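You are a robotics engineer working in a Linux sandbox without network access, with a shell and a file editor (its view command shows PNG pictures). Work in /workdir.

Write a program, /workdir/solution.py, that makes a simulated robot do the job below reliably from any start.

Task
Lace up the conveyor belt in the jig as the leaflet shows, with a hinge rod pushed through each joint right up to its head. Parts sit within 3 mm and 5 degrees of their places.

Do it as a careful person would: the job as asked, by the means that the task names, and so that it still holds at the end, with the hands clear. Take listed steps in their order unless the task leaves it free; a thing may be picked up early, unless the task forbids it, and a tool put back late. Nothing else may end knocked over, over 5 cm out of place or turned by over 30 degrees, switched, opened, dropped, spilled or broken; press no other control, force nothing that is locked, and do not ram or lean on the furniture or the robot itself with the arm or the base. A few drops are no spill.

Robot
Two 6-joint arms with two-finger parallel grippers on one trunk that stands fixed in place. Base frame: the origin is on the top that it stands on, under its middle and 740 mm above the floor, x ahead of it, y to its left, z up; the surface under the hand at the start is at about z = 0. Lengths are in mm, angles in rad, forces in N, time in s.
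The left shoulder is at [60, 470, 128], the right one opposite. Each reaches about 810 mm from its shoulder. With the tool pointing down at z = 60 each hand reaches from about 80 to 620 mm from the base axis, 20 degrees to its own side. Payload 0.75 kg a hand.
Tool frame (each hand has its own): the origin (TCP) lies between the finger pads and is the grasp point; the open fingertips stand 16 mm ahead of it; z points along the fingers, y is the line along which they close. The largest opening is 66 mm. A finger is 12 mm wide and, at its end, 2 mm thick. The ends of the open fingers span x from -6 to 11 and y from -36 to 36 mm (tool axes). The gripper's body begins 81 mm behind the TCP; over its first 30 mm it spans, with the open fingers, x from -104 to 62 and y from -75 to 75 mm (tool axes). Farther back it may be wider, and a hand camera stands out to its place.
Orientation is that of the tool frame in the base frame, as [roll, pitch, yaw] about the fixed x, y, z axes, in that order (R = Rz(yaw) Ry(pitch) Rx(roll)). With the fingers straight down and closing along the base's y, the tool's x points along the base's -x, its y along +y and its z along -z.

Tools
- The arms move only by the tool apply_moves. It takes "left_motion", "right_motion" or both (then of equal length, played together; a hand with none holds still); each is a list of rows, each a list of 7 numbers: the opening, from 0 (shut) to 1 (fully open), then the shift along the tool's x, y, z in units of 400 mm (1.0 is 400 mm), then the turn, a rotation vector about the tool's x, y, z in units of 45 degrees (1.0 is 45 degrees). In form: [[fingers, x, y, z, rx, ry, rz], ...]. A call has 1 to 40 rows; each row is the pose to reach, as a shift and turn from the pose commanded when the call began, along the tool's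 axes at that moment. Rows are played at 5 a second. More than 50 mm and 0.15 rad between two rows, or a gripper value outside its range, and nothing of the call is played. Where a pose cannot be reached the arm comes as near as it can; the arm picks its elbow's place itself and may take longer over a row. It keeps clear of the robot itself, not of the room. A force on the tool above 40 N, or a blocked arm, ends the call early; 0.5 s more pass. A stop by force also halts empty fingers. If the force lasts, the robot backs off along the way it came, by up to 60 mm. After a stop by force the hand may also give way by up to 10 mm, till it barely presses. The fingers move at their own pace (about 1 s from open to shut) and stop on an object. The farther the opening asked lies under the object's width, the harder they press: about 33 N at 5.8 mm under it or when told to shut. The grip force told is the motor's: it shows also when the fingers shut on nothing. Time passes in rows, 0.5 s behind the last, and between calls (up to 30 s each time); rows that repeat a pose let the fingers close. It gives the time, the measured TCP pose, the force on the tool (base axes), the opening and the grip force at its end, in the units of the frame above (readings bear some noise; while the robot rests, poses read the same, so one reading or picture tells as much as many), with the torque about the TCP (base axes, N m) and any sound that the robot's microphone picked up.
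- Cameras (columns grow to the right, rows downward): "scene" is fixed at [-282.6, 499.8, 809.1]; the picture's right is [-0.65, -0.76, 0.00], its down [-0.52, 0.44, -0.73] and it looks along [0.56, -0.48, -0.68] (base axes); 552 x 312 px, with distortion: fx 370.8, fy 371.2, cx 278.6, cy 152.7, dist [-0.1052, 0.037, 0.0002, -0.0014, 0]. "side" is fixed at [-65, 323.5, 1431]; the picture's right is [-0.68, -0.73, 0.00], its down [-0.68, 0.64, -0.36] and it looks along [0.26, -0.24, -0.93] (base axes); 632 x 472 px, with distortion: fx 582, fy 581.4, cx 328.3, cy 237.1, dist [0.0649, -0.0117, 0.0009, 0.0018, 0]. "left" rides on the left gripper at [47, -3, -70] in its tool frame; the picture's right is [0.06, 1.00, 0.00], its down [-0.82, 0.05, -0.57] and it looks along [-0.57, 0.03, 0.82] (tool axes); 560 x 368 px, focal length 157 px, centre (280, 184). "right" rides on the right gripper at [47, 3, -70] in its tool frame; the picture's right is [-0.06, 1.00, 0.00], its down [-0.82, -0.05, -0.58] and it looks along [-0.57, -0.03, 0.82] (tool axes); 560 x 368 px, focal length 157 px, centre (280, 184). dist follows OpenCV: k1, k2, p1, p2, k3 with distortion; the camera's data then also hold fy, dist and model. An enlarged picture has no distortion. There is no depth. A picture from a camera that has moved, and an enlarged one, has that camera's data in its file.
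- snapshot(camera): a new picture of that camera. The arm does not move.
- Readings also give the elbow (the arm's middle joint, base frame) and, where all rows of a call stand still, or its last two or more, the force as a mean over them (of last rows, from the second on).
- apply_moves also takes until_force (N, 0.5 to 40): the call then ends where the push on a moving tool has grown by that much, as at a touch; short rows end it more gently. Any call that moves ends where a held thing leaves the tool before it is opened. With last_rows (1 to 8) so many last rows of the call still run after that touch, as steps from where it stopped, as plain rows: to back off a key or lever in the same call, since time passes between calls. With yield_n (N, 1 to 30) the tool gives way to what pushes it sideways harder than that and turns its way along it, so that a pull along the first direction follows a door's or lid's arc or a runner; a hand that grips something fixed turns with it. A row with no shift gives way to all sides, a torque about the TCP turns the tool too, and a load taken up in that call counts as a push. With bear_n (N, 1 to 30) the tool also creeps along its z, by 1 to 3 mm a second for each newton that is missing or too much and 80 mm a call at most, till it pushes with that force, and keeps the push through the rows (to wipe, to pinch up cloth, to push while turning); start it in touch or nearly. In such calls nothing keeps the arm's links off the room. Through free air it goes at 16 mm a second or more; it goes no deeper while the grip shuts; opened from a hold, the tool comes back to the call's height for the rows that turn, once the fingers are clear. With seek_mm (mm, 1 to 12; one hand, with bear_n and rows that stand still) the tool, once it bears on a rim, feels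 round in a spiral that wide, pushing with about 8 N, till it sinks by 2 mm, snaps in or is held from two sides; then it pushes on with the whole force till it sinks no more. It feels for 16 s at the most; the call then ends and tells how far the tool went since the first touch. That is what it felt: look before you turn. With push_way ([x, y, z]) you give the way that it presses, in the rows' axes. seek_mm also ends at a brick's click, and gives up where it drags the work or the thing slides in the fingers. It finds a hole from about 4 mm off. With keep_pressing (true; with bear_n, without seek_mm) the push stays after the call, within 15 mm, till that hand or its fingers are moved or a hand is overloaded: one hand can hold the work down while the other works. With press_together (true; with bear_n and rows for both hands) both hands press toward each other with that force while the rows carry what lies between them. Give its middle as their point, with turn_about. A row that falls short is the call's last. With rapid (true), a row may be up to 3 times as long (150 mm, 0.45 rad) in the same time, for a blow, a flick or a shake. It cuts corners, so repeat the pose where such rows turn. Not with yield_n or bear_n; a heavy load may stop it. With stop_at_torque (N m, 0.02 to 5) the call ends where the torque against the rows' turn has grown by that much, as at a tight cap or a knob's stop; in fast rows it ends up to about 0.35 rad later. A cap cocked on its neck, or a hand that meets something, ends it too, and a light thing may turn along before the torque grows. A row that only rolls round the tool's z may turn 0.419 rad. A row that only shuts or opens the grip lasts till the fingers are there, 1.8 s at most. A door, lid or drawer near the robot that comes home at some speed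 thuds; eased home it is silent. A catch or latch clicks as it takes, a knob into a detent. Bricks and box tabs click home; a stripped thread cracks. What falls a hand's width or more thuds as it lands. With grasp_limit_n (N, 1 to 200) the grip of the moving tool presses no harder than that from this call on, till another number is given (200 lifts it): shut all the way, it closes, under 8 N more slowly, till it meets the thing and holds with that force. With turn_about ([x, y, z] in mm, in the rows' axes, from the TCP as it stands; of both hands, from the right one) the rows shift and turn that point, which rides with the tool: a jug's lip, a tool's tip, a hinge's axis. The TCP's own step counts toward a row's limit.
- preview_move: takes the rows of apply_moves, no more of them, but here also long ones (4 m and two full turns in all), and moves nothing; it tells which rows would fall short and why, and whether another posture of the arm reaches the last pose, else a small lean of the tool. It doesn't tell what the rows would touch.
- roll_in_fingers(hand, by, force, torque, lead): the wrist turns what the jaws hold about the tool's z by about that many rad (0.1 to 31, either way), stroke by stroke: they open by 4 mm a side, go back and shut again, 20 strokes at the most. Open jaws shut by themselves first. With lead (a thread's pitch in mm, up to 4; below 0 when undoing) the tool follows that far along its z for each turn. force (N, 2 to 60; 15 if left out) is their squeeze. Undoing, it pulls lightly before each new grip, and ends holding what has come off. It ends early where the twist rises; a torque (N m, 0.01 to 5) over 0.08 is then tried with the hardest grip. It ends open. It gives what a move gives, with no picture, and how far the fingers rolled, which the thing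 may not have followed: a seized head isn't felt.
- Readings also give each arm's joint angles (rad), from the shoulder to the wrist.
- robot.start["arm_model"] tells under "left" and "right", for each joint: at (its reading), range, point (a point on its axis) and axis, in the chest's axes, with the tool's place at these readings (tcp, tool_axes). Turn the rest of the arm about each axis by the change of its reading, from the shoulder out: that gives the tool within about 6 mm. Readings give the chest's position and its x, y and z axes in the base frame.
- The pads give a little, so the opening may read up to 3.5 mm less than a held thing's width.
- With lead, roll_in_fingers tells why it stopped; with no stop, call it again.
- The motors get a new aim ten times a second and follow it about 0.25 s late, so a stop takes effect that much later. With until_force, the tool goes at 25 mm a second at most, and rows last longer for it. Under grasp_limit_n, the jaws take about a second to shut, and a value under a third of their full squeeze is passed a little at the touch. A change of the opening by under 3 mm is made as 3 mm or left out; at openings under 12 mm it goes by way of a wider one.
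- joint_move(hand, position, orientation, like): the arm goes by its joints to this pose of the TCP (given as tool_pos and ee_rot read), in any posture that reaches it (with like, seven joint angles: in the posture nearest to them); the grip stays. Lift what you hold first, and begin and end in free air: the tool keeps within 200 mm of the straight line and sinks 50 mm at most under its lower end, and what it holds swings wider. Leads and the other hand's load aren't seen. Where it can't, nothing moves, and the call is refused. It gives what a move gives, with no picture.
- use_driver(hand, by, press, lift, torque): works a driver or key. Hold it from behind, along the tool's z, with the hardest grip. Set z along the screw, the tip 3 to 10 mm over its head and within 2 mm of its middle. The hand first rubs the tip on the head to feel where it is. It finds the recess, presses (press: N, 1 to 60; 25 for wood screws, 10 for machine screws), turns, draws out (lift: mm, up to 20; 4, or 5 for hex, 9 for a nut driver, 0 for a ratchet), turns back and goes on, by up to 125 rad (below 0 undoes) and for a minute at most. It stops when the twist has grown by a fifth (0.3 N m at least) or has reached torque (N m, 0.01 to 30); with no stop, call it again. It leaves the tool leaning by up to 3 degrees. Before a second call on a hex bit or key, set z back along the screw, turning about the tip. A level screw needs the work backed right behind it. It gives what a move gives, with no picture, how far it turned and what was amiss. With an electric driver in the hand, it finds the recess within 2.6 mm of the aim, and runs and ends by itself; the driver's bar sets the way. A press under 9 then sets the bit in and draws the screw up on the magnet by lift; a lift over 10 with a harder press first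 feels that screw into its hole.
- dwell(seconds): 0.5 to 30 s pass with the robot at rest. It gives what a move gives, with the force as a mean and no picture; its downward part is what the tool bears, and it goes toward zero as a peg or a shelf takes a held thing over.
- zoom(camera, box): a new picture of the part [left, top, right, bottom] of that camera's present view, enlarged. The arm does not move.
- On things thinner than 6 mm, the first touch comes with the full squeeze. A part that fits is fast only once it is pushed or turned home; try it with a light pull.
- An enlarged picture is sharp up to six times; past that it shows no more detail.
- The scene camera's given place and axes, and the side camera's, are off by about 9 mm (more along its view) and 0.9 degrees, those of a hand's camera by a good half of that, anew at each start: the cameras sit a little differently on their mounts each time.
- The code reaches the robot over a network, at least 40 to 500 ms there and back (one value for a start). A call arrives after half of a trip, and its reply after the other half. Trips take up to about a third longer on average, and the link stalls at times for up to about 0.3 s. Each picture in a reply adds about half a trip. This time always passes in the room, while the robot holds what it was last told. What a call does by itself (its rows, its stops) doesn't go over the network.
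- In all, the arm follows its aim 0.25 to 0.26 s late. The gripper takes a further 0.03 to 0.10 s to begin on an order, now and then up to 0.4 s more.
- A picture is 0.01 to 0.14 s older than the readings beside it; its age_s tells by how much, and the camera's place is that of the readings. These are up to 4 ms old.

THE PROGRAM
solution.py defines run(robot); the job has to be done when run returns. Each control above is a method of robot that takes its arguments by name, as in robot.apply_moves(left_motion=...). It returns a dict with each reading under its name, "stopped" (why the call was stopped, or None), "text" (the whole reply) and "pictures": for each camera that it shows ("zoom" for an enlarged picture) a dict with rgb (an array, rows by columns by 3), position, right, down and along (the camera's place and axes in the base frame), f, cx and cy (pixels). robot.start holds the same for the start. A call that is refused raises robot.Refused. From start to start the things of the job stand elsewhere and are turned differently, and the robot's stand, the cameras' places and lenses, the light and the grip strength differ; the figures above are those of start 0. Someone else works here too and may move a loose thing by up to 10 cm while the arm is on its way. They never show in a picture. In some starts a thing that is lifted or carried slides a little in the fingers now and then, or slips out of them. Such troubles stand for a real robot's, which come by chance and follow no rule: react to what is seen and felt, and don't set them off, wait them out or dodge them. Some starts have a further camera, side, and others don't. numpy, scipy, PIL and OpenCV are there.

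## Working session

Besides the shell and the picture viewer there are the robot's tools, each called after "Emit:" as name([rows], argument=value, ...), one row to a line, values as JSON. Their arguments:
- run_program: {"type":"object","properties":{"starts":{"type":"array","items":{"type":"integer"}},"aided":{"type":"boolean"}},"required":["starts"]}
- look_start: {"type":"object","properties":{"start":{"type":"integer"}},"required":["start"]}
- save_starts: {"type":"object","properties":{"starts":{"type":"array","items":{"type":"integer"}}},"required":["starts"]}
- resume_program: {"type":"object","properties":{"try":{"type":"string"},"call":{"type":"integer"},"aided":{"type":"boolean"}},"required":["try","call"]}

Start 0 reads:
time_s: 0.0
left_tool_pos: [413.6, 431.9, 249.2]
left_ee_rot: [3.14, -0.021, 3.14]
left_ft_force: [0.5, -0.3, 0.6]
left_moment: [0.04, 0.01, -0.03]
left_grip_width: 65.9
left_grasp_force: 0.0
left_joint angles: [0.106, 0.003, 0.0, 1.497, 0.002, 1.663, 0.103]
left_elbow: [120.0, 464.0, 427.9]
right_tool_pos: [404.5, -584.8, 212.5]
right_ee_rot: [3.135, -0.026, 3.136]
right_ft_force: [0.3, -0.2, -0.1]
right_moment: [0.04, -0.02, -0.01]
right_grip_width: 65.9
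right_grasp_force: 0.1
right_joint angles: [-0.321, 0.031, 0.0, 1.587, -0.002, 1.552, -0.316]
right_elbow: [125.1, -491.9, 426.0]
chest position: [-0.0, -0.0, 128.0]
chest axes: [[1.0, 0.0, 0.0], [0.0, 1.0, 0.0], [0.0, 0.0, 1.0]]
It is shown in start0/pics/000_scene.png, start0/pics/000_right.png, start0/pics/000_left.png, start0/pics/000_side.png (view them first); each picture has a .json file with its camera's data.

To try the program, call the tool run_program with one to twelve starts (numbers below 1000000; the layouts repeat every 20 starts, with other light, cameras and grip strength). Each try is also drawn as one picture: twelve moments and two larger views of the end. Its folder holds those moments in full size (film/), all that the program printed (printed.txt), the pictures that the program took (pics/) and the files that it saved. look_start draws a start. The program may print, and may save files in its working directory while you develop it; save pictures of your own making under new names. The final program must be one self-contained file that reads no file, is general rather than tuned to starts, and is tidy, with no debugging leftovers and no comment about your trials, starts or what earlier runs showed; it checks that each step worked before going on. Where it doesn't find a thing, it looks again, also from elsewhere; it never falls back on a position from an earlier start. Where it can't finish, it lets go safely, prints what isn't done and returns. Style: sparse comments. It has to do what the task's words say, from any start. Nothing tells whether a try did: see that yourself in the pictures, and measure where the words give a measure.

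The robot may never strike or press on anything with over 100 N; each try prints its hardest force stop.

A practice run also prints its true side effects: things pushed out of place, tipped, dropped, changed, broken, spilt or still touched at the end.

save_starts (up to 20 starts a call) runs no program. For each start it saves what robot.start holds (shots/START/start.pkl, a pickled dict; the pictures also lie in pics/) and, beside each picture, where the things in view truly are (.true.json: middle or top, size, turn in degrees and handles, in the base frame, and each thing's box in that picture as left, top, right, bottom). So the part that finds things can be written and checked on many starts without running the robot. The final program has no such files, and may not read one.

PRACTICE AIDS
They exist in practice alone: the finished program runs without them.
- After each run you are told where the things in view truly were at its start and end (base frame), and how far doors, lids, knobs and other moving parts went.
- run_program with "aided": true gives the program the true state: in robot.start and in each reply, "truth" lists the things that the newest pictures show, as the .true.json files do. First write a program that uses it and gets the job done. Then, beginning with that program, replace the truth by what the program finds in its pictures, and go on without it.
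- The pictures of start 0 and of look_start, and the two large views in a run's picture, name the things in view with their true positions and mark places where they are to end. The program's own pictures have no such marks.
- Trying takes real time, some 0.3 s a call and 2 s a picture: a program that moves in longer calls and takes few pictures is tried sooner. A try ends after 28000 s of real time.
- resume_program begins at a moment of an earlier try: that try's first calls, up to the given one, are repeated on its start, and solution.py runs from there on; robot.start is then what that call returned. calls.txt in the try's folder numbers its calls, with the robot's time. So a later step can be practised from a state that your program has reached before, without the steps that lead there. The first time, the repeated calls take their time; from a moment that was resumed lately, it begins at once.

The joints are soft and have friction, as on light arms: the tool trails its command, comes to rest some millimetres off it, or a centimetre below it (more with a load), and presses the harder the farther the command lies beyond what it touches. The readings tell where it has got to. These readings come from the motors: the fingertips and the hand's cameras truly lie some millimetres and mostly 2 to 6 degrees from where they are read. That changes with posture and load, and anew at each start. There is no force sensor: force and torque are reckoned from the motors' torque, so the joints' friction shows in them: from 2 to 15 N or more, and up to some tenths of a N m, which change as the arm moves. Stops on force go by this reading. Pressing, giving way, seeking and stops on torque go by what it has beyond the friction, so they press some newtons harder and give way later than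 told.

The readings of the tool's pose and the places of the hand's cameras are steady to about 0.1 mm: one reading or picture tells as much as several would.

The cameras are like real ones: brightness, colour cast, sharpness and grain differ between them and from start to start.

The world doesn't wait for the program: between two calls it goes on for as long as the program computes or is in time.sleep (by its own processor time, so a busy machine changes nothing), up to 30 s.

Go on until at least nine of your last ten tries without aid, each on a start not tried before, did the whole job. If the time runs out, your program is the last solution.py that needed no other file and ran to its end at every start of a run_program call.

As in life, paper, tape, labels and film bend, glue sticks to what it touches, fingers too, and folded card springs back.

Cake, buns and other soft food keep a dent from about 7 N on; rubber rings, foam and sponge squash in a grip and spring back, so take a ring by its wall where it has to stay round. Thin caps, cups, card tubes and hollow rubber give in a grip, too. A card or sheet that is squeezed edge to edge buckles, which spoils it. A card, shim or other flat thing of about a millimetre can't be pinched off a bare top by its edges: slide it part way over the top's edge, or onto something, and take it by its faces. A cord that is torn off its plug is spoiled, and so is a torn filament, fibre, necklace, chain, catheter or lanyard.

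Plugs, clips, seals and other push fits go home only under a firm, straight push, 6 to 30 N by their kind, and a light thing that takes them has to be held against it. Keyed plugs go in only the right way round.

```bash
cd /workdir; ls -laR . | head -50; cat start0/pics/*.json; nproc; free -g; python3 -V
```

```text
.:
total 16
drwxr-xr-x  4 agent agent 4096 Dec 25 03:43 .
drwxr-xr-x 22 root  root  4096 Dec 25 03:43 ..
drwxr-xr-x  2 agent agent 4096 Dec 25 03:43 pics
drwxr-xr-x  3 agent agent 4096 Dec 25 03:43 start0

./pics:
total 8
drwxr-xr-x 2 agent agent 4096 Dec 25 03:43 .
drwxr-xr-x 4 agent agent 4096 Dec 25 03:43 ..

./start0:
total 12
drwxr-xr-x 3 agent agent 4096 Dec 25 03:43 .
drwxr-xr-x 4 agent agent 4096 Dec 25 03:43 ..
drwxr-xr-x 2 agent agent 4096 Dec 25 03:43 pics

./start0/pics:
total 1336
drwxr-xr-x 2 agent agent   4096 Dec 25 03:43 .
drwxr-xr-x 3 agent agent   4096 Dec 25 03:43 ..
-rw-r--r-- 1 agent agent    193 Jan  1  1970 000_left.json
-rw-r--r-- 1 agent agent 288168 Jan  1  1970 000_left.png
-rw-r--r-- 1 agent agent    195 Jan  1  1970 000_right.json
-rw-r--r-- 1 agent agent 312379 Jan  1  1970 000_right.png
-rw-r--r-- 1 agent agent    272 Jan  1  1970 000_scene.json
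-rw-r--r-- 1 agent agent 307004 Jan  1  1970 000_scene.png
-rw-r--r-- 1 agent agent    275 Jan  1  1970 000_side.json
-rw-r--r-- 1 agent agent 427031 Jan  1  1970 000_side.png
{"position": [367.1, 429.0, 320.0], "right": [-0.057, 0.9984, 0.0014], "down": [0.8276, 0.0464, 0.5593], "along": [0.5583, 0.0331, -0.829], "f": 156.6, "cx": 280.0, "cy": 184.0, "age_s": 0.018}{"position": [359.0, -582.7, 283.8], "right": [0.0657, 0.9978, 0.0045], "down": [0.8299, -0.0572, 0.555], "along": [0.554, -0.0328, -0.8318], "f": 156.6, "cx": 280.0, "cy": 184.0, "age_s": 0.038}{"position": [-282.6, 499.8, 809.1], "right": [-0.6502, -0.7598, 0.0], "down": [-0.5176, 0.443, -0.732], "along": [0.5562, -0.476, -0.6813], "f": 370.8, "cx": 278.6, "cy": 152.7, "fy": 371.2, "dist": [-0.1052, 0.037, 0.0002, -0.0014, 0], "model": "radial", "age_s": 0.032}{"position": [-65.0, 323.5, 1431.0], "right": [-0.6822, -0.7312, 0.0], "down": [-0.6832, 0.6374, -0.3563], "along": [0.2605, -0.2431, -0.9344], "f": 582.0, "cx": 328.3, "cy": 237.1, "fy": 581.4, "dist": [0.0649, -0.0117, 0.0009, 0.0018, 0], "model": "radial", "age_s": 0.024}2
               total        used        free      shared  buff/cache   available
Mem:               3           0           3           0           0           3
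Swap:              0           0           0
Python 3.13.15
```

View /workdir/start0/pics/000_scene.png

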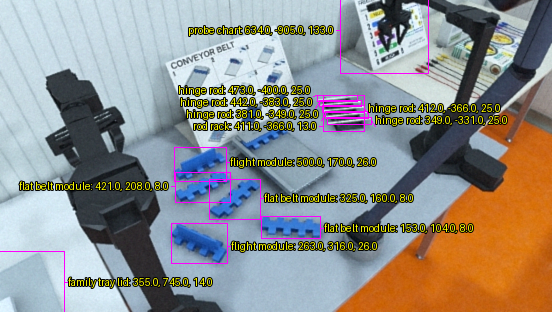

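View /workdir/start0/pics/000_side.png

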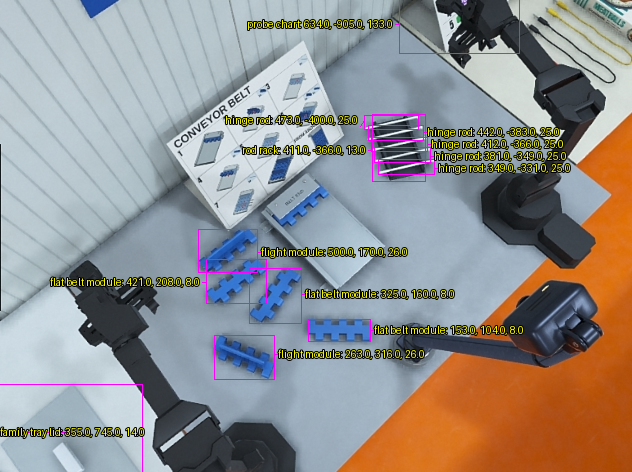

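View /workdir/start0/pics/000_left.png

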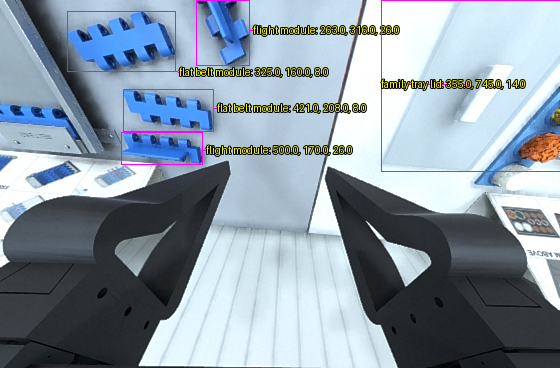

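View /workdir/start0/pics/000_right.png

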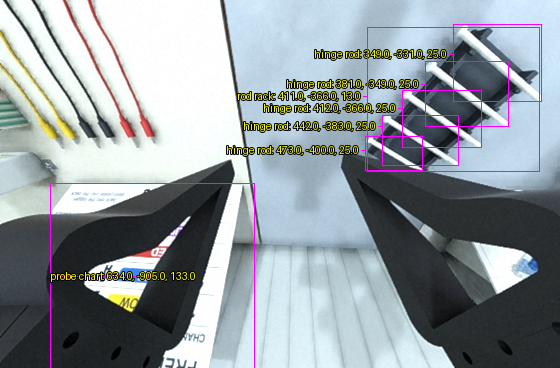

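Emit:
save_starts(starts=[0,1,2,3,4,5,6,7,8,9,10,11,12,13,14,15,16,17,18,19])

```text
shots/0: start.pkl, pics/000_scene.true.json, pics/000_right.true.json, pics/000_left.true.json, pics/000_side.true.json
shots/1: start.pkl, pics/000_scene.true.json, pics/000_right.true.json, pics/000_left.true.json, pics/000_side.true.json
shots/2: start.pkl, pics/000_scene.true.json, pics/000_right.true.json, pics/000_left.true.json, pics/000_side.true.json
shots/3: start.pkl, pics/000_scene.true.json, pics/000_right.true.json, pics/000_left.true.json, pics/000_side.true.json
shots/4: start.pkl, pics/000_scene.true.json, pics/000_right.true.json, pics/000_left.true.json, pics/000_side.true.json
shots/5: start.pkl, pics/000_scene.true.json, pics/000_right.true.json, pics/000_left.true.json, pics/000_side.true.json
shots/6: start.pkl, pics/000_scene.true.json, pics/000_right.true.json, pics/000_left.true.json, pics/000_side.true.json
shots/7: start.pkl, pics/000_scene.true.json, pics/000_right.true.json, pics/000_left.true.json, pics/000_side.true.json
shots/8: start.pkl, pics/000_scene.true.json, pics/000_right.true.json, pics/000_left.true.json, pics/000_side.true.json
shots/9: start.pkl, pics/000_scene.true.json, pics/000_right.true.json, pics/000_left.true.json, pics/000_side.true.json
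shots/10: start.pkl, pics/000_scene.true.json, pics/000_right.true.json, pics/000_left.true.json, pics/000_side.true.json
shots/11: start.pkl, pics/000_scene.true.json, pics/000_right.true.json, pics/000_left.true.json, pics/000_side.true.json
shots/12: start.pkl, pics/000_scene.true.json, pics/000_right.true.json, pics/000_left.true.json, pics/000_side.true.json
shots/13: start.pkl, pics/000_scene.true.json, pics/000_right.true.json, pics/000_left.true.json, pics/000_side.true.json
shots/14: start.pkl, pics/000_scene.true.json, pics/000_right.true.json, pics/000_left.true.json, pics/000_side.true.json
shots/15: start.pkl, pics/000_scene.true.json, pics/000_right.true.json, pics/000_left.true.json, pics/000_side.true.json
shots/16: start.pkl, pics/000_scene.true.json, pics/000_right.true.json, pics/000_left.true.json, pics/000_side.true.json
shots/17: start.pkl, pics/000_scene.true.json, pics/000_right.true.json, pics/000_left.true.json, pics/000_side.true.json
shots/18: start.pkl, pics/000_scene.true.json, pics/000_right.true.json, pics/000_left.true.json, pics/000_side.true.json
shots/19: start.pkl, pics/000_scene.true.json, pics/000_right.true.json, pics/000_left.true.json, pics/000_side.true.json
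```

```bash
cd /workdir; ls -R shots/0; cat shots/0/pics/000_side.true.json; echo; python3 -c "
import pickle
d=pickle.load(open('shots/0/start.pkl','rb'))
for k,v in d.items():
    if k=='pictures':
        for c,p in v.items():
            print(c,{a:(b if a!='rgb' else b.shape) for a,b in p.items()})
    else: print(k,repr(v))
"; pip list 2>/dev/null
```

```text
shots/0:
pics
start.pkl

shots/0/pics:
000_left.json
000_left.png
000_left.true.json
000_right.json
000_right.png
000_right.true.json
000_scene.json
000_scene.png
000_scene.true.json
000_side.json
000_side.png
000_side.true.json
{"time_s": 0.0, "things": [{"name": "flight module", "centre": [263.0, 316.0, 26.0], "size": [151.0, 54.0, 52.0], "yaw": 25.0, "tilt": 0, "foot_top_z": [0.0, 52.0], "box": [214, 335, 274, 379]}, {"name": "hinge rod", "centre": [349.0, -331.0, 25.0], "size": [10.0, 10.0, 155.0], "yaw": -29.0, "tilt": 90, "foot_top_z": [19.0, 31.0], "box": [378, 159, 434, 174]}, {"name": "flat belt module", "centre": [153.0, 104.0, 8.0], "size": [151.0, 54.0, 16.0], "yaw": 46.0, "tilt": 0, "foot_top_z": [0.0, 16.0], "box": [308, 319, 370, 341]}, {"name": "hinge rod", "centre": [381.0, -349.0, 25.0], "size": [10.0, 10.0, 155.0], "yaw": 151.0, "tilt": 90, "foot_top_z": [19.0, 31.0], "box": [374, 147, 430, 162]}, {"name": "flat belt module", "centre": [325.0, 160.0, 8.0], "size": [151.0, 54.0, 16.0], "yaw": -77.0, "tilt": 0, "foot_top_z": [0.0, 16.0], "box": [249, 268, 301, 323]}, {"name": "hinge rod", "centre": [412.0, -366.0, 25.0], "size": [10.0, 10.0, 155.0], "yaw": 151.0, "tilt": 90, "foot_top_z": [19.0, 31.0], "box": [371, 137, 427, 151]}, {"name": "flight module", "centre": [500.0, 170.0, 26.0], "size": [151.0, 54.0, 52.0], "yaw": -92.0, "tilt": 0, "foot_top_z": [0.0, 52.0], "box": [198, 229, 257,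 272]}, {"name": "hinge rod", "centre": [442.0, -383.0, 25.0], "size": [10.0, 10.0, 155.0], "yaw": 151.0, "tilt": 90, "foot_top_z": [19.0, 31.0], "box": [368, 125, 423, 140]}, {"name": "flat belt module", "centre": [421.0, 208.0, 8.0], "size": [151.0, 54.0, 16.0], "yaw": -93.0, "tilt": 0, "foot_top_z": [0.0, 16.0], "box": [206, 259, 266, 303]}, {"name": "hinge rod", "centre": [473.0, -400.0, 25.0], "size": [10.0, 10.0, 155.0], "yaw": 151.0, "tilt": 90, "foot_top_z": [19.0, 31.0], "box": [364, 115, 418, 129]}, {"name": "rod rack", "centre": [411.0, -366.0, 13.0], "size": [100.0, 180.0, 26.0], "yaw": -119.0, "tilt": 0, "foot_top_z": [0.0, 26.0], "box": [372, 114, 425, 181]}, {"name": "family tray lid", "centre": [355.0, 745.0, 14.0], "size": [277.0, 193.0, 28.0], "yaw": 0.0, "tilt": 0, "foot_top_z": [0.0, 28.0], "box": [-1, 384, 142, 485]}, {"name": "probe chart", "centre": [634.0, -905.0, 133.0], "size": [420.0, 193.0, 265.0], "yaw": -90.0, "tilt": 0, "foot_top_z": [0.0, 265.0], "box": [399, -8, 519, 53]}]}
stopped None
text 'time_s: 0.0\nleft_tool_pos: [413.6, 431.9, 249.2]\nleft_ee_rot: [3.14, -0.021, 3.14]\nleft_ft_force: [0.5, -0.3, 0.6]\nleft_moment: [0.04, 0.01, -0.03]\nleft_grip_width: 65.9\nleft_grasp_force: 0.0\nleft_joint angles: [0.106, 0.003, 0.0, 1.497, 0.002, 1.663, 0.103]\nleft_elbow: [120.0, 464.0, 427.9]\nright_tool_pos: [404.5, -584.8, 212.5]\nright_ee_rot: [3.135, -0.026, 3.136]\nright_ft_force: [0.3, -0.2, -0.1]\nright_moment: [0.04, -0.02, -0.01]\nright_grip_width: 65.9\nright_grasp_force: 0.1\nright_joint angles: [-0.321, 0.031, 0.0, 1.587, -0.002, 1.552, -0.316]\nright_elbow: [125.1, -491.9, 426.0]\nchest position: [-0.0, -0.0, 128.0]\nchest axes: [[1.0, 0.0, 0.0], [0.0, 1.0, 0.0], [0.0, 0.0, 1.0]]'
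time_s 0.0
left_tool_pos [413.6, 431.9, 249.2]
left_ee_rot [3.14, -0.021, 3.14]
left_ft_force [0.5, -0.3, 0.6]
left_moment [0.04, 0.01, -0.03]
left_grip_width 65.9
left_grasp_force 0.0
left_joint angles [0.106, 0.003, 0.0, 1.497, 0.002, 1.663, 0.103]
left_elbow [120.0, 464.0, 427.9]
right_tool_pos [404.5, -584.8, 212.5]
right_ee_rot [3.135, -0.026, 3.136]
right_ft_force [0.3, -0.2, -0.1]
right_moment [0.04, -0.02, -0.01]
right_grip_width 65.9
right_grasp_force 0.1
right_joint angles [-0.321, 0.031, 0.0, 1.587, -0.002, 1.552, -0.316]
right_elbow [125.1, -491.9, 426.0]
chest position [-0.0, -0.0, 128.0]
chest axes [[1.0, 0.0, 0.0], [0.0, 1.0, 0.0], [0.0, 0.0, 1.0]]
scene {'position': array([-282.6,  499.8,  809.1]), 'right': array([-0.6502, -0.7598,  0.    ]), 'down': array([-0.5176,  0.443 , -0.732 ]), 'along': array([ 0.5562, -0.476 , -0.6813]), 'f': 370.8, 'cx': 278.6, 'cy': 152.7, 'fy': 371.2, 'dist': array([-0.1052,  0.037 ,  0.0002, -0.0014,  0.    ]), 'model': 'radial', 'age_s': 0.032, 'rgb': (312, 552, 3)}
right {'position': array([ 359. , -582.7,  283.8]), 'right': array([0.0657, 0.9978, 0.0045]), 'down': array([ 0.8299, -0.0572,  0.555 ]), 'along': array([ 0.554 , -0.0328, -0.8318]), 'f': 156.6, 'cx': 280.0, 'cy': 184.0, 'age_s': 0.038, 'rgb': (368, 560, 3)}
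left {'position': array([367.1, 429. , 320. ]), 'right': array([-0.057 ,  0.9984,  0.0014]), 'down': array([0.8276, 0.0464, 0.5593]), 'along': array([ 0.5583,  0.0331, -0.829 ]), 'f': 156.6, 'cx': 280.0, 'cy': 184.0, 'age_s': 0.018, 'rgb': (368, 560, 3)}
side {'position': array([ -65. ,  323.5, 1431. ]), 'right': array([-0.6822, -0.7312,  0.    ]), 'down': array([-0.6832,  0.6374, -0.3563]), 'along': array([ 0.2605, -0.2431, -0.9344]), 'f': 582.0, 'cx': 328.3, 'cy': 237.1, 'fy': 581.4, 'dist': array([ 0.0649, -0.0117,  0.0009,  0.0018,  0.    ]), 'model': 'radial', 'age_s': 0.024, 'rgb': (472, 632, 3)}
arm_model {'left': {'at': [0.10612, 0.00401, 0.0, 1.49679, 0.00105, 1.6626, 0.10367], 'range': [[-3.05433, 3.05433], [-1.81514, 1.22173], [0.0, 0.0], [0.03491, 3.10669], [-3.05433, 3.05433], [-1.8326, 2.19911], [-3.05433, 3.05433]], 'point': [[60.0, 470.0, -48.0], [60.0, 470.0, 0.0], [60.0, 470.0, 0.0], [120.4, 463.6, 299.8], [318.8, 442.4, 313.8], [418.0, 431.9, 320.8], [415.7, 432.0, 216.1]], 'axis': [[0.0, 0.0, -1.0], [0.1059, 0.9944, 0.0], [0.0, 0.0, 0.0], [0.1059, 0.9944, 0.0], [-0.9919, 0.1057, -0.07], [0.106, 0.9944, -0.0011], [0.0217, -0.0012, 0.9998]], 'slides': [False, False, False, False, False, False, False], 'tcp': [413.7, 432.1, 121.1], 'tool_axes': [[-0.9998, 0.0017, 0.0209], [0.0017, 1.0, 0.0011], [-0.0209, 0.0012, -0.9998]]}, 'right': {'at': [-0.32027, 0.03089, 0.0, 1.58581, -0.00192, 1.55195, -0.31625], 'range': [[-3.05433, 3.05433], [-1.81514, 1.22173], [0.0, 0.0], [0.03491, 3.10669], [-3.05433, 3.05433], [-1.8326, 2.19911], [-3.05433, 3.05433]], 'point': [[60.0, -470.0, -48.0], [60.0, -470.0, 0.0], [60.0, -470.0, 0.0], [125.3, -491.7, 298.0], [314.9, -554.6, 288.8], [409.7, -586.0, 284.2], [407.0, -585.3, 179.5]], 'axis': [[0.0, 0.0, 1.0], [0.3149, 0.9491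, 0.0], [0.0, 0.0, 0.0], [0.3149, 0.9491, 0.0], [0.9481, -0.3146, -0.046], [0.3148, 0.9492, -0.0019], [-0.0264, 0.0068, -0.9996]], 'slides': [False, False, False, False, False, False, False], 'tcp': [404.5, -584.7, 84.6], 'tool_axes': [[-0.9997, 0.0048, 0.0256], [0.005, 1.0, 0.0067], [-0.0256, 0.0068, -0.9996]]}}
```

```bash
cd /workdir; python3 -c "
import pickle,json,numpy as np,cv2,os
ims=[]
for s in range(20):
    d=pickle.load(open(f'shots/{s}/start.pkl','rb'))
    print(s,[(c,p['rgb'].shape[:2],p['f']) for c,p in d['pictures'].items()], d['pictures']['scene']['position'], d['left_tool_pos'], d['right_tool_pos'], d['chest position'],d['arm_model']['left']['point'][0],d['arm_model']['right']['point'][0])
    im=d['pictures']['scene']['rgb']
    im=cv2.resize(im,(552,312)); cv2.putText(im,str(s),(5,25),0,0.9,(255,0,0),2)
    ims.append(im)
for k in range(2):
    g=np.vstack([np.hstack(ims[k*10+i*3:min(k*10+i*3+3,k*10+10)]+[np.zeros_like(ims[0])]*(max(0,i*3+3-10))) for i in range(4)])
    cv2.imwrite(f'pics/m{k}.png',g[...,::-1])
"

```

```text
0 [('scene', (312, 552), 370.8), ('right', (368, 560), 156.6), ('left', (368, 560), 156.6), ('side', (472, 632), 582.0)] [-282.6  499.8  809.1] [413.6, 431.9, 249.2] [404.5, -584.8, 212.5] [-0.0, -0.0, 128.0] [60.0, 470.0, -48.0] [60.0, -470.0, -48.0]
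1 [('scene', (312, 552), 387.2), ('right', (368, 560), 156.6), ('left', (368, 560), 156.6), ('side', (472, 632), 483.8)] [-387.6 -534.7  709. ] [300.3, 393.9, 262.4] [394.7, -469.4, 202.4] [-0.0, 0.2, 128.0] [60.0, 470.0, -48.0] [60.0, -470.0, -48.0]
2 [('scene', (312, 552), 308.7), ('right', (368, 560), 156.6), ('left', (368, 560), 156.6), ('side', (472, 632), 512.4)] [ 53.8 565.9 965.3] [370.7, 468.7, 305.9] [394.3, -470.7, 202.1] [-0.1, -0.1, 128.2] [60.0, 470.0, -48.0] [60.0, -470.0, -48.0]
3 [('scene', (312, 552), 297.3), ('right', (368, 560), 156.6), ('left', (368, 560), 156.6), ('side', (472, 632), 643.9)] [-149.7  437.6  924.3] [315.6, 483.2, 263.1] [394.9, -469.6, 202.2] [-0.0, 0.1, 128.0] [60.0, 470.0, -48.0] [60.0, -470.0, -48.0]
4 [('scene', (312, 552), 387.2), ('right', (368, 560), 156.6), ('left', (368, 560), 156.6), ('side', (472, 632), 416.9)] [ -419.6 -1110.3  1236.9] [358.2, 367.8, 308.1] [286.8, -3.8, 224.9] [0.0, -0.0, 128.0] [60.0, 470.0, -48.0] [60.0, -470.0, -48.0]
5 [('scene', (312, 552), 387.2), ('right', (368, 560), 156.6), ('left', (368, 560), 156.6), ('side', (472, 632), 643.9)] [-214.1  485.1  917.7] [298.9, 461.7, 280.7] [394.1, -468.9, 202.1] [0.0, -0.1, 128.0] [60.0, 470.0, -48.0] [60.0, -470.0, -48.0]
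6 [('scene', (312, 552), 387.2), ('right', (368, 560), 156.6), ('left', (368, 560), 156.6), ('side', (472, 632), 520.2)] [-305.5  547.1  895.9] [291.6, 428.2, 310.3] [394.7, -469.9, 202.5] [0.1, -0.1, 128.0] [60.0, 470.0, -48.0] [60.0, -470.0, -48.0]
7 [('scene', (312, 552), 329.2), ('right', (368, 560), 156.6), ('left', (368, 560), 156.6), ('side', (472, 632), 418.0)] [ -65.5 -492.1  924.8] [307.5, 399.3, 321.2] [394.4, -469.6, 201.8] [0.1, 0.1, 128.0] [60.0, 470.0, -48.0] [60.0, -470.0, -48.0]
8 [('scene', (312, 552), 345.9), ('right', (368, 560), 156.6), ('left', (368, 560), 156.6), ('side', (472, 632), 459.3)] [-176.9 -549.   880.4] [286.2, 342.8, 347.1] [394.4, -470.4, 202.3] [-0.2, 0.0, 127.9] [60.0, 470.0, -48.0] [60.0, -470.0, -48.0]
9 [('scene', (312, 552), 309.1), ('right', (368, 560), 156.6), ('left', (368, 560), 156.6), ('side', (472, 632), 392.9)] [-148.7 -423.7  937.6] [320.2, 479.6, 251.6] [394.9, -470.0, 202.4] [0.1, 0.1, 128.1] [60.0, 470.0, -48.0] [60.0, -470.0, -48.0]
10 [('scene', (312, 552), 370.9), ('right', (368, 560), 156.6), ('left', (368, 560), 156.6), ('side', (472, 632), 582.0)] [-322.1  470.4  877.1] [320.8, 380.6, 253.5] [394.6, -470.0, 202.3] [-0.0, 0.1, 128.1] [60.0, 470.0, -48.0] [60.0, -470.0, -48.0]
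11 [('scene', (312, 552), 378.9), ('right', (368, 560), 156.6), ('left', (368, 560), 156.6), ('side', (472, 632), 364.8)] [-333.2 -465.5  840.5] [334.2, 380.1, 281.3] [394.4, -469.9, 202.1] [0.1, 0.1, 128.3] [60.0, 470.0, -48.0] [60.0, -470.0, -48.0]
12 [('scene', (312, 552), 385.3), ('right', (368, 560), 156.6), ('left', (368, 560), 156.6), ('side', (472, 632), 385.9)] [-275.7 -909.2 1094.6] [321.0, 401.6, 333.0] [394.8, -469.7, 202.5] [0.0, -0.0, 128.2] [60.0, 470.0, -48.0] [60.0, -470.0, -48.0]
13 [('scene', (312, 552), 384.4), ('right', (368, 560), 156.6), ('left', (368, 560), 156.6), ('side', (472, 632), 643.9)] [-308.9 -664.6  706.5] [283.8, 308.3, 318.5] [394.7, -469.2, 202.0] [0.2, 0.0, 128.1] [60.0, 470.0, -48.0] [60.0, -470.0, -48.0]
14 [('scene', (312, 552), 381.5), ('right', (368, 560), 156.6), ('left', (368, 560), 156.6), ('side', (472, 632), 511.7)] [-14.8 539.9 965.9] [311.8, 473.9, 357.5] [394.6, -470.1, 202.2] [0.1, -0.1, 128.0] [60.0, 470.0, -48.0] [60.0, -470.0, -48.0]
15 [('scene', (312, 552), 349.8), ('right', (368, 560), 156.6), ('left', (368, 560), 156.6), ('side', (472, 632), 551.8)] [ -29.3 -743.3  792.6] [311.8, 347.0, 322.0] [394.6, -470.1, 201.7] [-0.1, -0.0, 128.1] [60.0, 470.0, -48.0] [60.0, -470.0, -48.0]
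16 [('scene', (312, 552), 387.2), ('right', (368, 560), 156.6), ('left', (368, 560), 156.6), ('side', (472, 632), 457.5)] [ -406.4 -1152.   1253.9] [326.1, 353.7, 280.1] [394.6, -469.4, 202.1] [-0.1, -0.1, 127.9] [60.0, 470.0, -48.0] [60.0, -470.0, -48.0]
17 [('scene', (312, 552), 387.2), ('right', (368, 560), 156.6), ('left', (368, 560), 156.6), ('side', (472, 632), 441.5)] [ -338.4 -1116.2  1290.2] [337.7, 482.2, 317.8] [394.7, -469.4, 202.3] [0.2, 0.1, 127.9] [60.0, 470.0, -48.0] [60.0, -470.0, -48.0]
18 [('scene', (312, 552), 319.5), ('right', (368, 560), 156.6), ('left', (368, 560), 156.6), ('side', (472, 632), 366.8)] [-215.3 -475.2  859. ] [276.3, 314.9, 355.8] [395.0, -469.1, 202.1] [0.1, -0.1, 128.1] [60.0, 470.0, -48.0] [60.0, -470.0, -48.0]
19 [('scene', (312, 552), 298.8), ('right', (368, 560), 156.6), ('left', (368, 560), 156.6), ('side', (472, 632), 470.4)] [-152.2  453.7  853.1] [291.2, 302.1, 344.8] [394.5, -469.6, 202.2] [0.0, -0.0, 127.9] [60.0, 470.0, -48.0] [60.0, -470.0, -48.0]
```

```bash
cd /workdir; python3 -c "
import json,glob
for s in range(20):
    T={}
    for f in glob.glob(f'shots/{s}/pics/*.true.json'):
        for t in json.load(open(f))['things']:
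            T[(t['name'],tuple(t['centre']))]=t
    print('start',s)
    for k in sorted(T):
        t=T[k]
        if any(w in t['name'] for w in ['module','rod','jig','belt','leaf']):print('   ',t['name'],t['centre'],t['size'],t['yaw'], {a:b for a,b in t.items() if a not in ('name','centre','size','yaw','tilt','foot_top_z','box')} or '')
    print('   others:',[k[0] for k in T if not any(w in k[0] for w in ['module','rod','jig','belt','leaf'])])
" | head -150

```

```text
start 0
    flat belt module [153.0, 104.0, 8.0] [151.0, 54.0, 16.0] 46.0 
    flat belt module [325.0, 160.0, 8.0] [151.0, 54.0, 16.0] -77.0 
    flat belt module [421.0, 208.0, 8.0] [151.0, 54.0, 16.0] -93.0 
    flight module [263.0, 316.0, 26.0] [151.0, 54.0, 52.0] 25.0 
    flight module [500.0, 170.0, 26.0] [151.0, 54.0, 52.0] -92.0 
    hinge rod [349.0, -331.0, 25.0] [10.0, 10.0, 155.0] -29.0 
    hinge rod [381.0, -349.0, 25.0] [10.0, 10.0, 155.0] 151.0 
    hinge rod [412.0, -366.0, 25.0] [10.0, 10.0, 155.0] 151.0 
    hinge rod [442.0, -383.0, 25.0] [10.0, 10.0, 155.0] 151.0 
    hinge rod [473.0, -400.0, 25.0] [10.0, 10.0, 155.0] 151.0 
    rod rack [411.0, -366.0, 13.0] [100.0, 180.0, 26.0] -119.0 
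   others: ['family tray lid', 'probe chart']
start 1
    flat belt module [175.0, 269.0, 8.0] [151.0, 54.0, 16.0] 101.0 
    flat belt module [267.0, 202.0, 8.0] [151.0, 54.0, 16.0] -97.0 
    flat belt module [357.0, 231.0, 8.0] [151.0, 54.0, 16.0] -90.0 
    flight module [295.0, 432.0, 26.0] [151.0, 54.0, 52.0] -147.0 
    flight module [450.0, 296.0, 26.0] [151.0, 54.0, 52.0] 87.0 
    hinge rod [256.0, -262.0, 25.0] [10.0, 10.0, 155.0] -11.0 
    hinge rod [292.0, -269.0, 25.0] [10.0, 10.0, 155.0] 169.0 
    hinge rod [326.0, -275.0, 25.0] [10.0, 10.0, 155.0] 169.0 
    hinge rod [361.0, -282.0, 25.0] [10.0, 10.0, 155.0] 169.0 
    hinge rod [395.0, -288.0, 25.0] [10.0, 10.0, 155.0] 169.0 
    leaflet [568.0, -78.0, 133.0] [420.0, 193.0, 265.0] -92.0 
    rod rack [326.0, -276.0, 13.0] [100.0, 180.0, 26.0] -101.0 
   others: ['probe chart']
start 2
    flat belt module [108.0, 170.0, 8.0] [151.0, 54.0, 16.0] 134.0 
    flat belt module [273.0, 232.0, 8.0] [151.0, 54.0, 16.0] -76.0 
    flat belt module [393.0, 234.0, 8.0] [151.0, 54.0, 16.0] -65.0 
    flight module [332.0, 437.0, 26.0] [151.0, 54.0, 52.0] 32.0 
    flight module [500.0, 220.0, 26.0] [151.0, 54.0, 52.0] -92.0 
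    hinge rod [264.0, -263.0, 25.0] [10.0, 10.0, 155.0] -11.0 
    hinge rod [299.0, -270.0, 25.0] [10.0, 10.0, 155.0] 169.0 
    hinge rod [334.0, -277.0, 25.0] [10.0, 10.0, 155.0] 169.0 
    hinge rod [368.0, -284.0, 25.0] [10.0, 10.0, 155.0] 169.0 
    hinge rod [402.0, -290.0, 25.0] [10.0, 10.0, 155.0] 169.0 
    rod rack [333.0, -277.0, 13.0] [100.0, 180.0, 26.0] -101.0 
   others: ['family tray lid']
start 3
    flat belt module [41.0, 224.0, 8.0] [151.0, 54.0, 16.0] -173.0 
    flat belt module [176.0, -65.0, 8.0] [151.0, 54.0, 16.0] 179.0 
    flat belt module [319.0, 283.0, 8.0] [151.0, 54.0, 16.0] -68.0 
    flight module [350.0, 436.0, 26.0] [151.0, 54.0, 52.0] -27.0 
    flight module [508.0, 324.0, 26.0] [151.0, 54.0, 52.0] -173.0 
    hinge rod [219.0, -227.0, 25.0] [10.0, 10.0, 155.0] 11.0 
    hinge rod [255.0, -219.0, 25.0] [10.0, 10.0, 155.0] -169.0 
    hinge rod [289.0, -213.0, 25.0] [10.0, 10.0, 155.0] -169.0 
    hinge rod [324.0, -206.0, 25.0] [10.0, 10.0, 155.0] -169.0 
    hinge rod [358.0, -199.0, 25.0] [10.0, 10.0, 155.0] -169.0 
    rod rack [289.0, -213.0, 13.0] [100.0, 180.0, 26.0] -79.0 
   others: ['probe chart', 'family tray lid']
start 4
    flat belt module [91.0, 56.0, 8.0] [151.0, 54.0, 16.0] -87.0 
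    flat belt module [285.0, 256.0, 8.0] [151.0, 54.0, 16.0] 167.0 
    flat belt module [424.0, -126.0, 8.0] [151.0, 54.0, 16.0] -8.0 
    flight module [294.0, 396.0, 26.0] [151.0, 54.0, 52.0] 5.0 
    flight module [556.0, 315.0, 26.0] [151.0, 54.0, 52.0] 177.0 
    hinge rod [326.0, -268.0, 25.0] [10.0, 10.0, 155.0] -9.0 
    hinge rod [362.0, -273.0, 25.0] [10.0, 10.0, 155.0] 171.0 
    hinge rod [397.0, -278.0, 25.0] [10.0, 10.0, 155.0] 171.0 
    hinge rod [432.0, -283.0, 25.0] [10.0, 10.0, 155.0] 171.0 
    hinge rod [466.0, -288.0, 25.0] [10.0, 10.0, 155.0] 171.0 
    leaflet [636.0, -58.0, 133.0] [420.0, 193.0, 265.0] -93.0 
    rod rack [396.0, -279.0, 13.0] [100.0, 180.0, 26.0] -99.0 
   others: []
start 5
    flat belt module [127.0, 51.0, 8.0] [151.0, 54.0, 16.0] 83.0 
    flat belt module [208.0, 236.0, 8.0] [151.0, 54.0, 16.0] -81.0 
    flat belt module [343.0, 165.0, 8.0] [151.0, 54.0, 16.0] -73.0 
    flight module [379.0, 362.0, 26.0] [151.0, 54.0, 52.0] 3.0 
    flight module [444.0, 225.0, 26.0] [151.0, 54.0, 52.0] -88.0 
    hinge rod [288.0, -431.0, 25.0] [10.0, 10.0, 155.0] 20.0 
    hinge rod [322.0, -418.0, 25.0] [10.0, 10.0, 155.0] -160.0 
    hinge rod [355.0, -406.0, 25.0] [10.0, 10.0, 155.0] -160.0 
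    hinge rod [388.0, -394.0, 25.0] [10.0, 10.0, 155.0] -160.0 
    hinge rod [421.0, -382.0, 25.0] [10.0, 10.0, 155.0] -160.0 
    rod rack [355.0, -407.0, 13.0] [100.0, 180.0, 26.0] -70.0 
   others: ['family tray lid', 'probe chart']
start 6
    flat belt module [93.0, 167.0, 8.0] [151.0, 54.0, 16.0] -95.0 
    flat belt module [240.0, 263.0, 8.0] [151.0, 54.0, 16.0] -89.0 
    flat belt module [360.0, -76.0, 8.0] [151.0, 54.0, 16.0] 173.0 
    flight module [351.0, 224.0, 26.0] [151.0, 54.0, 52.0] 107.0 
    flight module [432.0, 466.0, 26.0] [151.0, 54.0, 52.0] 121.0 
    hinge rod [281.0, -268.0, 25.0] [10.0, 10.0, 155.0] 20.0 
    hinge rod [315.0, -255.0, 25.0] [10.0, 10.0, 155.0] -160.0 
    hinge rod [348.0, -243.0, 25.0] [10.0, 10.0, 155.0] -160.0 
    hinge rod [381.0, -231.0, 25.0] [10.0, 10.0, 155.0] -160.0 
    hinge rod [414.0, -219.0, 25.0] [10.0, 10.0, 155.0] -160.0 
    rod rack [347.0, -244.0, 13.0] [100.0, 180.0, 26.0] -70.0 
   others: ['probe chart']
start 7
    flat belt module [125.0, 100.0, 8.0] [151.0, 54.0, 16.0] 29.0 
    flat belt module [303.0, 224.0, 8.0] [151.0, 54.0, 16.0] -73.0 
    flat belt module [398.0, 175.0, 8.0] [151.0, 54.0, 16.0] 90.0 
    flight module [241.0, 410.0, 26.0] [151.0, 54.0, 52.0] 130.0 
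    flight module [550.0, 275.0, 26.0] [151.0, 54.0, 52.0] -115.0 
    hinge rod [197.0, -331.0, 25.0] [10.0, 10.0, 155.0] -14.0 
    hinge rod [232.0, -340.0, 25.0] [10.0, 10.0, 155.0] 166.0 
    hinge rod [266.0, -348.0, 25.0] [10.0, 10.0, 155.0] 166.0 
    hinge rod [300.0, -357.0, 25.0] [10.0, 10.0, 155.0] 166.0 
    hinge rod [334.0, -365.0, 25.0] [10.0, 10.0, 155.0] 166.0 
    rod rack [265.0, -349.0, 13.0] [100.0, 180.0, 26.0] -104.0 
   others: []
start 8
    flat belt module [103.0, 88.0, 8.0] [151.0, 54.0, 16.0] -104.0 
    flat belt module [310.0, 356.0, 8.0] [151.0, 54.0, 16.0] -103.0 
    flat belt module [315.0, 148.0, 8.0] [151.0, 54.0, 16.0] 91.0 
    flight module [91.0, 248.0, 26.0] [151.0, 54.0, 52.0] 4.0 
    flight module [449.0, 216.0, 26.0] [151.0, 54.0, 52.0] 130.0 
    hinge rod [213.0, -327.0, 25.0] [10.0, 10.0, 155.0] 15.0 
    hinge rod [248.0, -318.0, 25.0] [10.0, 10.0, 155.0] -165.0 
    hinge rod [282.0, -309.0, 25.0] [10.0, 10.0, 155.0] -165.0 
    hinge rod [316.0, -300.0, 25.0] [10.0, 10.0, 155.0] -165.0 
    hinge rod [350.0, -291.0, 25.0] [10.0, 10.0, 155.0] -165.0 
    leaflet [571.0, -104.0, 133.0] [420.0, 193.0, 265.0] -95.0 
    rod rack [282.0, -310.0, 13.0] [100.0, 180.0, 26.0] -75.0 
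   others: []
start 9
    flat belt module [99.0, 128.0, 8.0] [151.0, 54.0, 16.0] -158.0 
    flat belt module [237.0, 179.0, 8.0] [151.0, 54.0, 16.0] -94.0 
    flat belt module [370.0, 174.0, 8.0] [151.0, 54.0, 16.0] -107.0 
    flight module [272.0, 400.0, 26.0] [151.0, 54.0, 52.0] 144.0 
    flight module [548.0, 154.0, 26.0] [151.0, 54.0, 52.0] 55.0 
    hinge rod [153.0, -338.0, 25.0] [10.0, 10.0, 155.0] 26.0 
    hinge rod [185.0, -322.0, 25.0] [10.0, 10.0, 155.0] -154.0 
    hinge rod [217.0, -306.0, 25.0] [10.0, 10.0, 155.0] -154.0 
    hinge rod [248.0, -290.0, 25.0] [10.0, 10.0, 155.0] -154.0 
    hinge rod [279.0, -275.0, 25.0] [10.0, 10.0, 155.0] -154.0 
    leaflet [571.0, -173.0, 133.0] [420.0, 193.0, 265.0] -96.0 
    rod rack [216.0, -307.0, 13.0] [100.0, 180.0, 26.0] -64.0 
   others: ['family tray lid']
start 10
    flat belt module [38.0, 119.0, 8.0] [151.0, 54.0, 16.0] -158.0 
    flat belt module [181.0, 142.0, 8.0] [151.0, 54.0, 16.0] -92.0 
    flat belt module [260.0, 157.0, 8.0] [151.0, 54.0, 16.0] -91.0 
    flight module [341.0, 180.0, 26.0] [151.0, 54.0, 52.0] -89.0 
    flight module [347.0, 328.0, 26.0] [151.0, 54.0, 52.0] 20.0 
    hinge rod [247.0, -470.0, 25.0] [10.0, 10.0, 155.0] 18.0 
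    hinge rod [282.0, -459.0, 25.0] [10.0, 10.0, 155.0] -162.0 
    hinge rod [315.0, -448.0, 25.0] [10.0, 10.0, 155.0] -162.0 
    hinge rod [348.0, -438.0, 25.0] [10.0, 10.0, 155.0] -162.0 
    hinge rod [382.0, -427.0, 25.0] [10.0, 10.0, 155.0] -162.0 
    leaflet [489.0, -75.0, 133.0] [420.0, 193.0, 265.0] -90.0 
    rod rack [315.0, -449.0, 13.0] [100.0, 180.0, 26.0] -72.0 
   others: []
start 11
    flat belt module [72.0, 180.0, 8.0] [151.0, 54.0, 16.0] 179.0 
```

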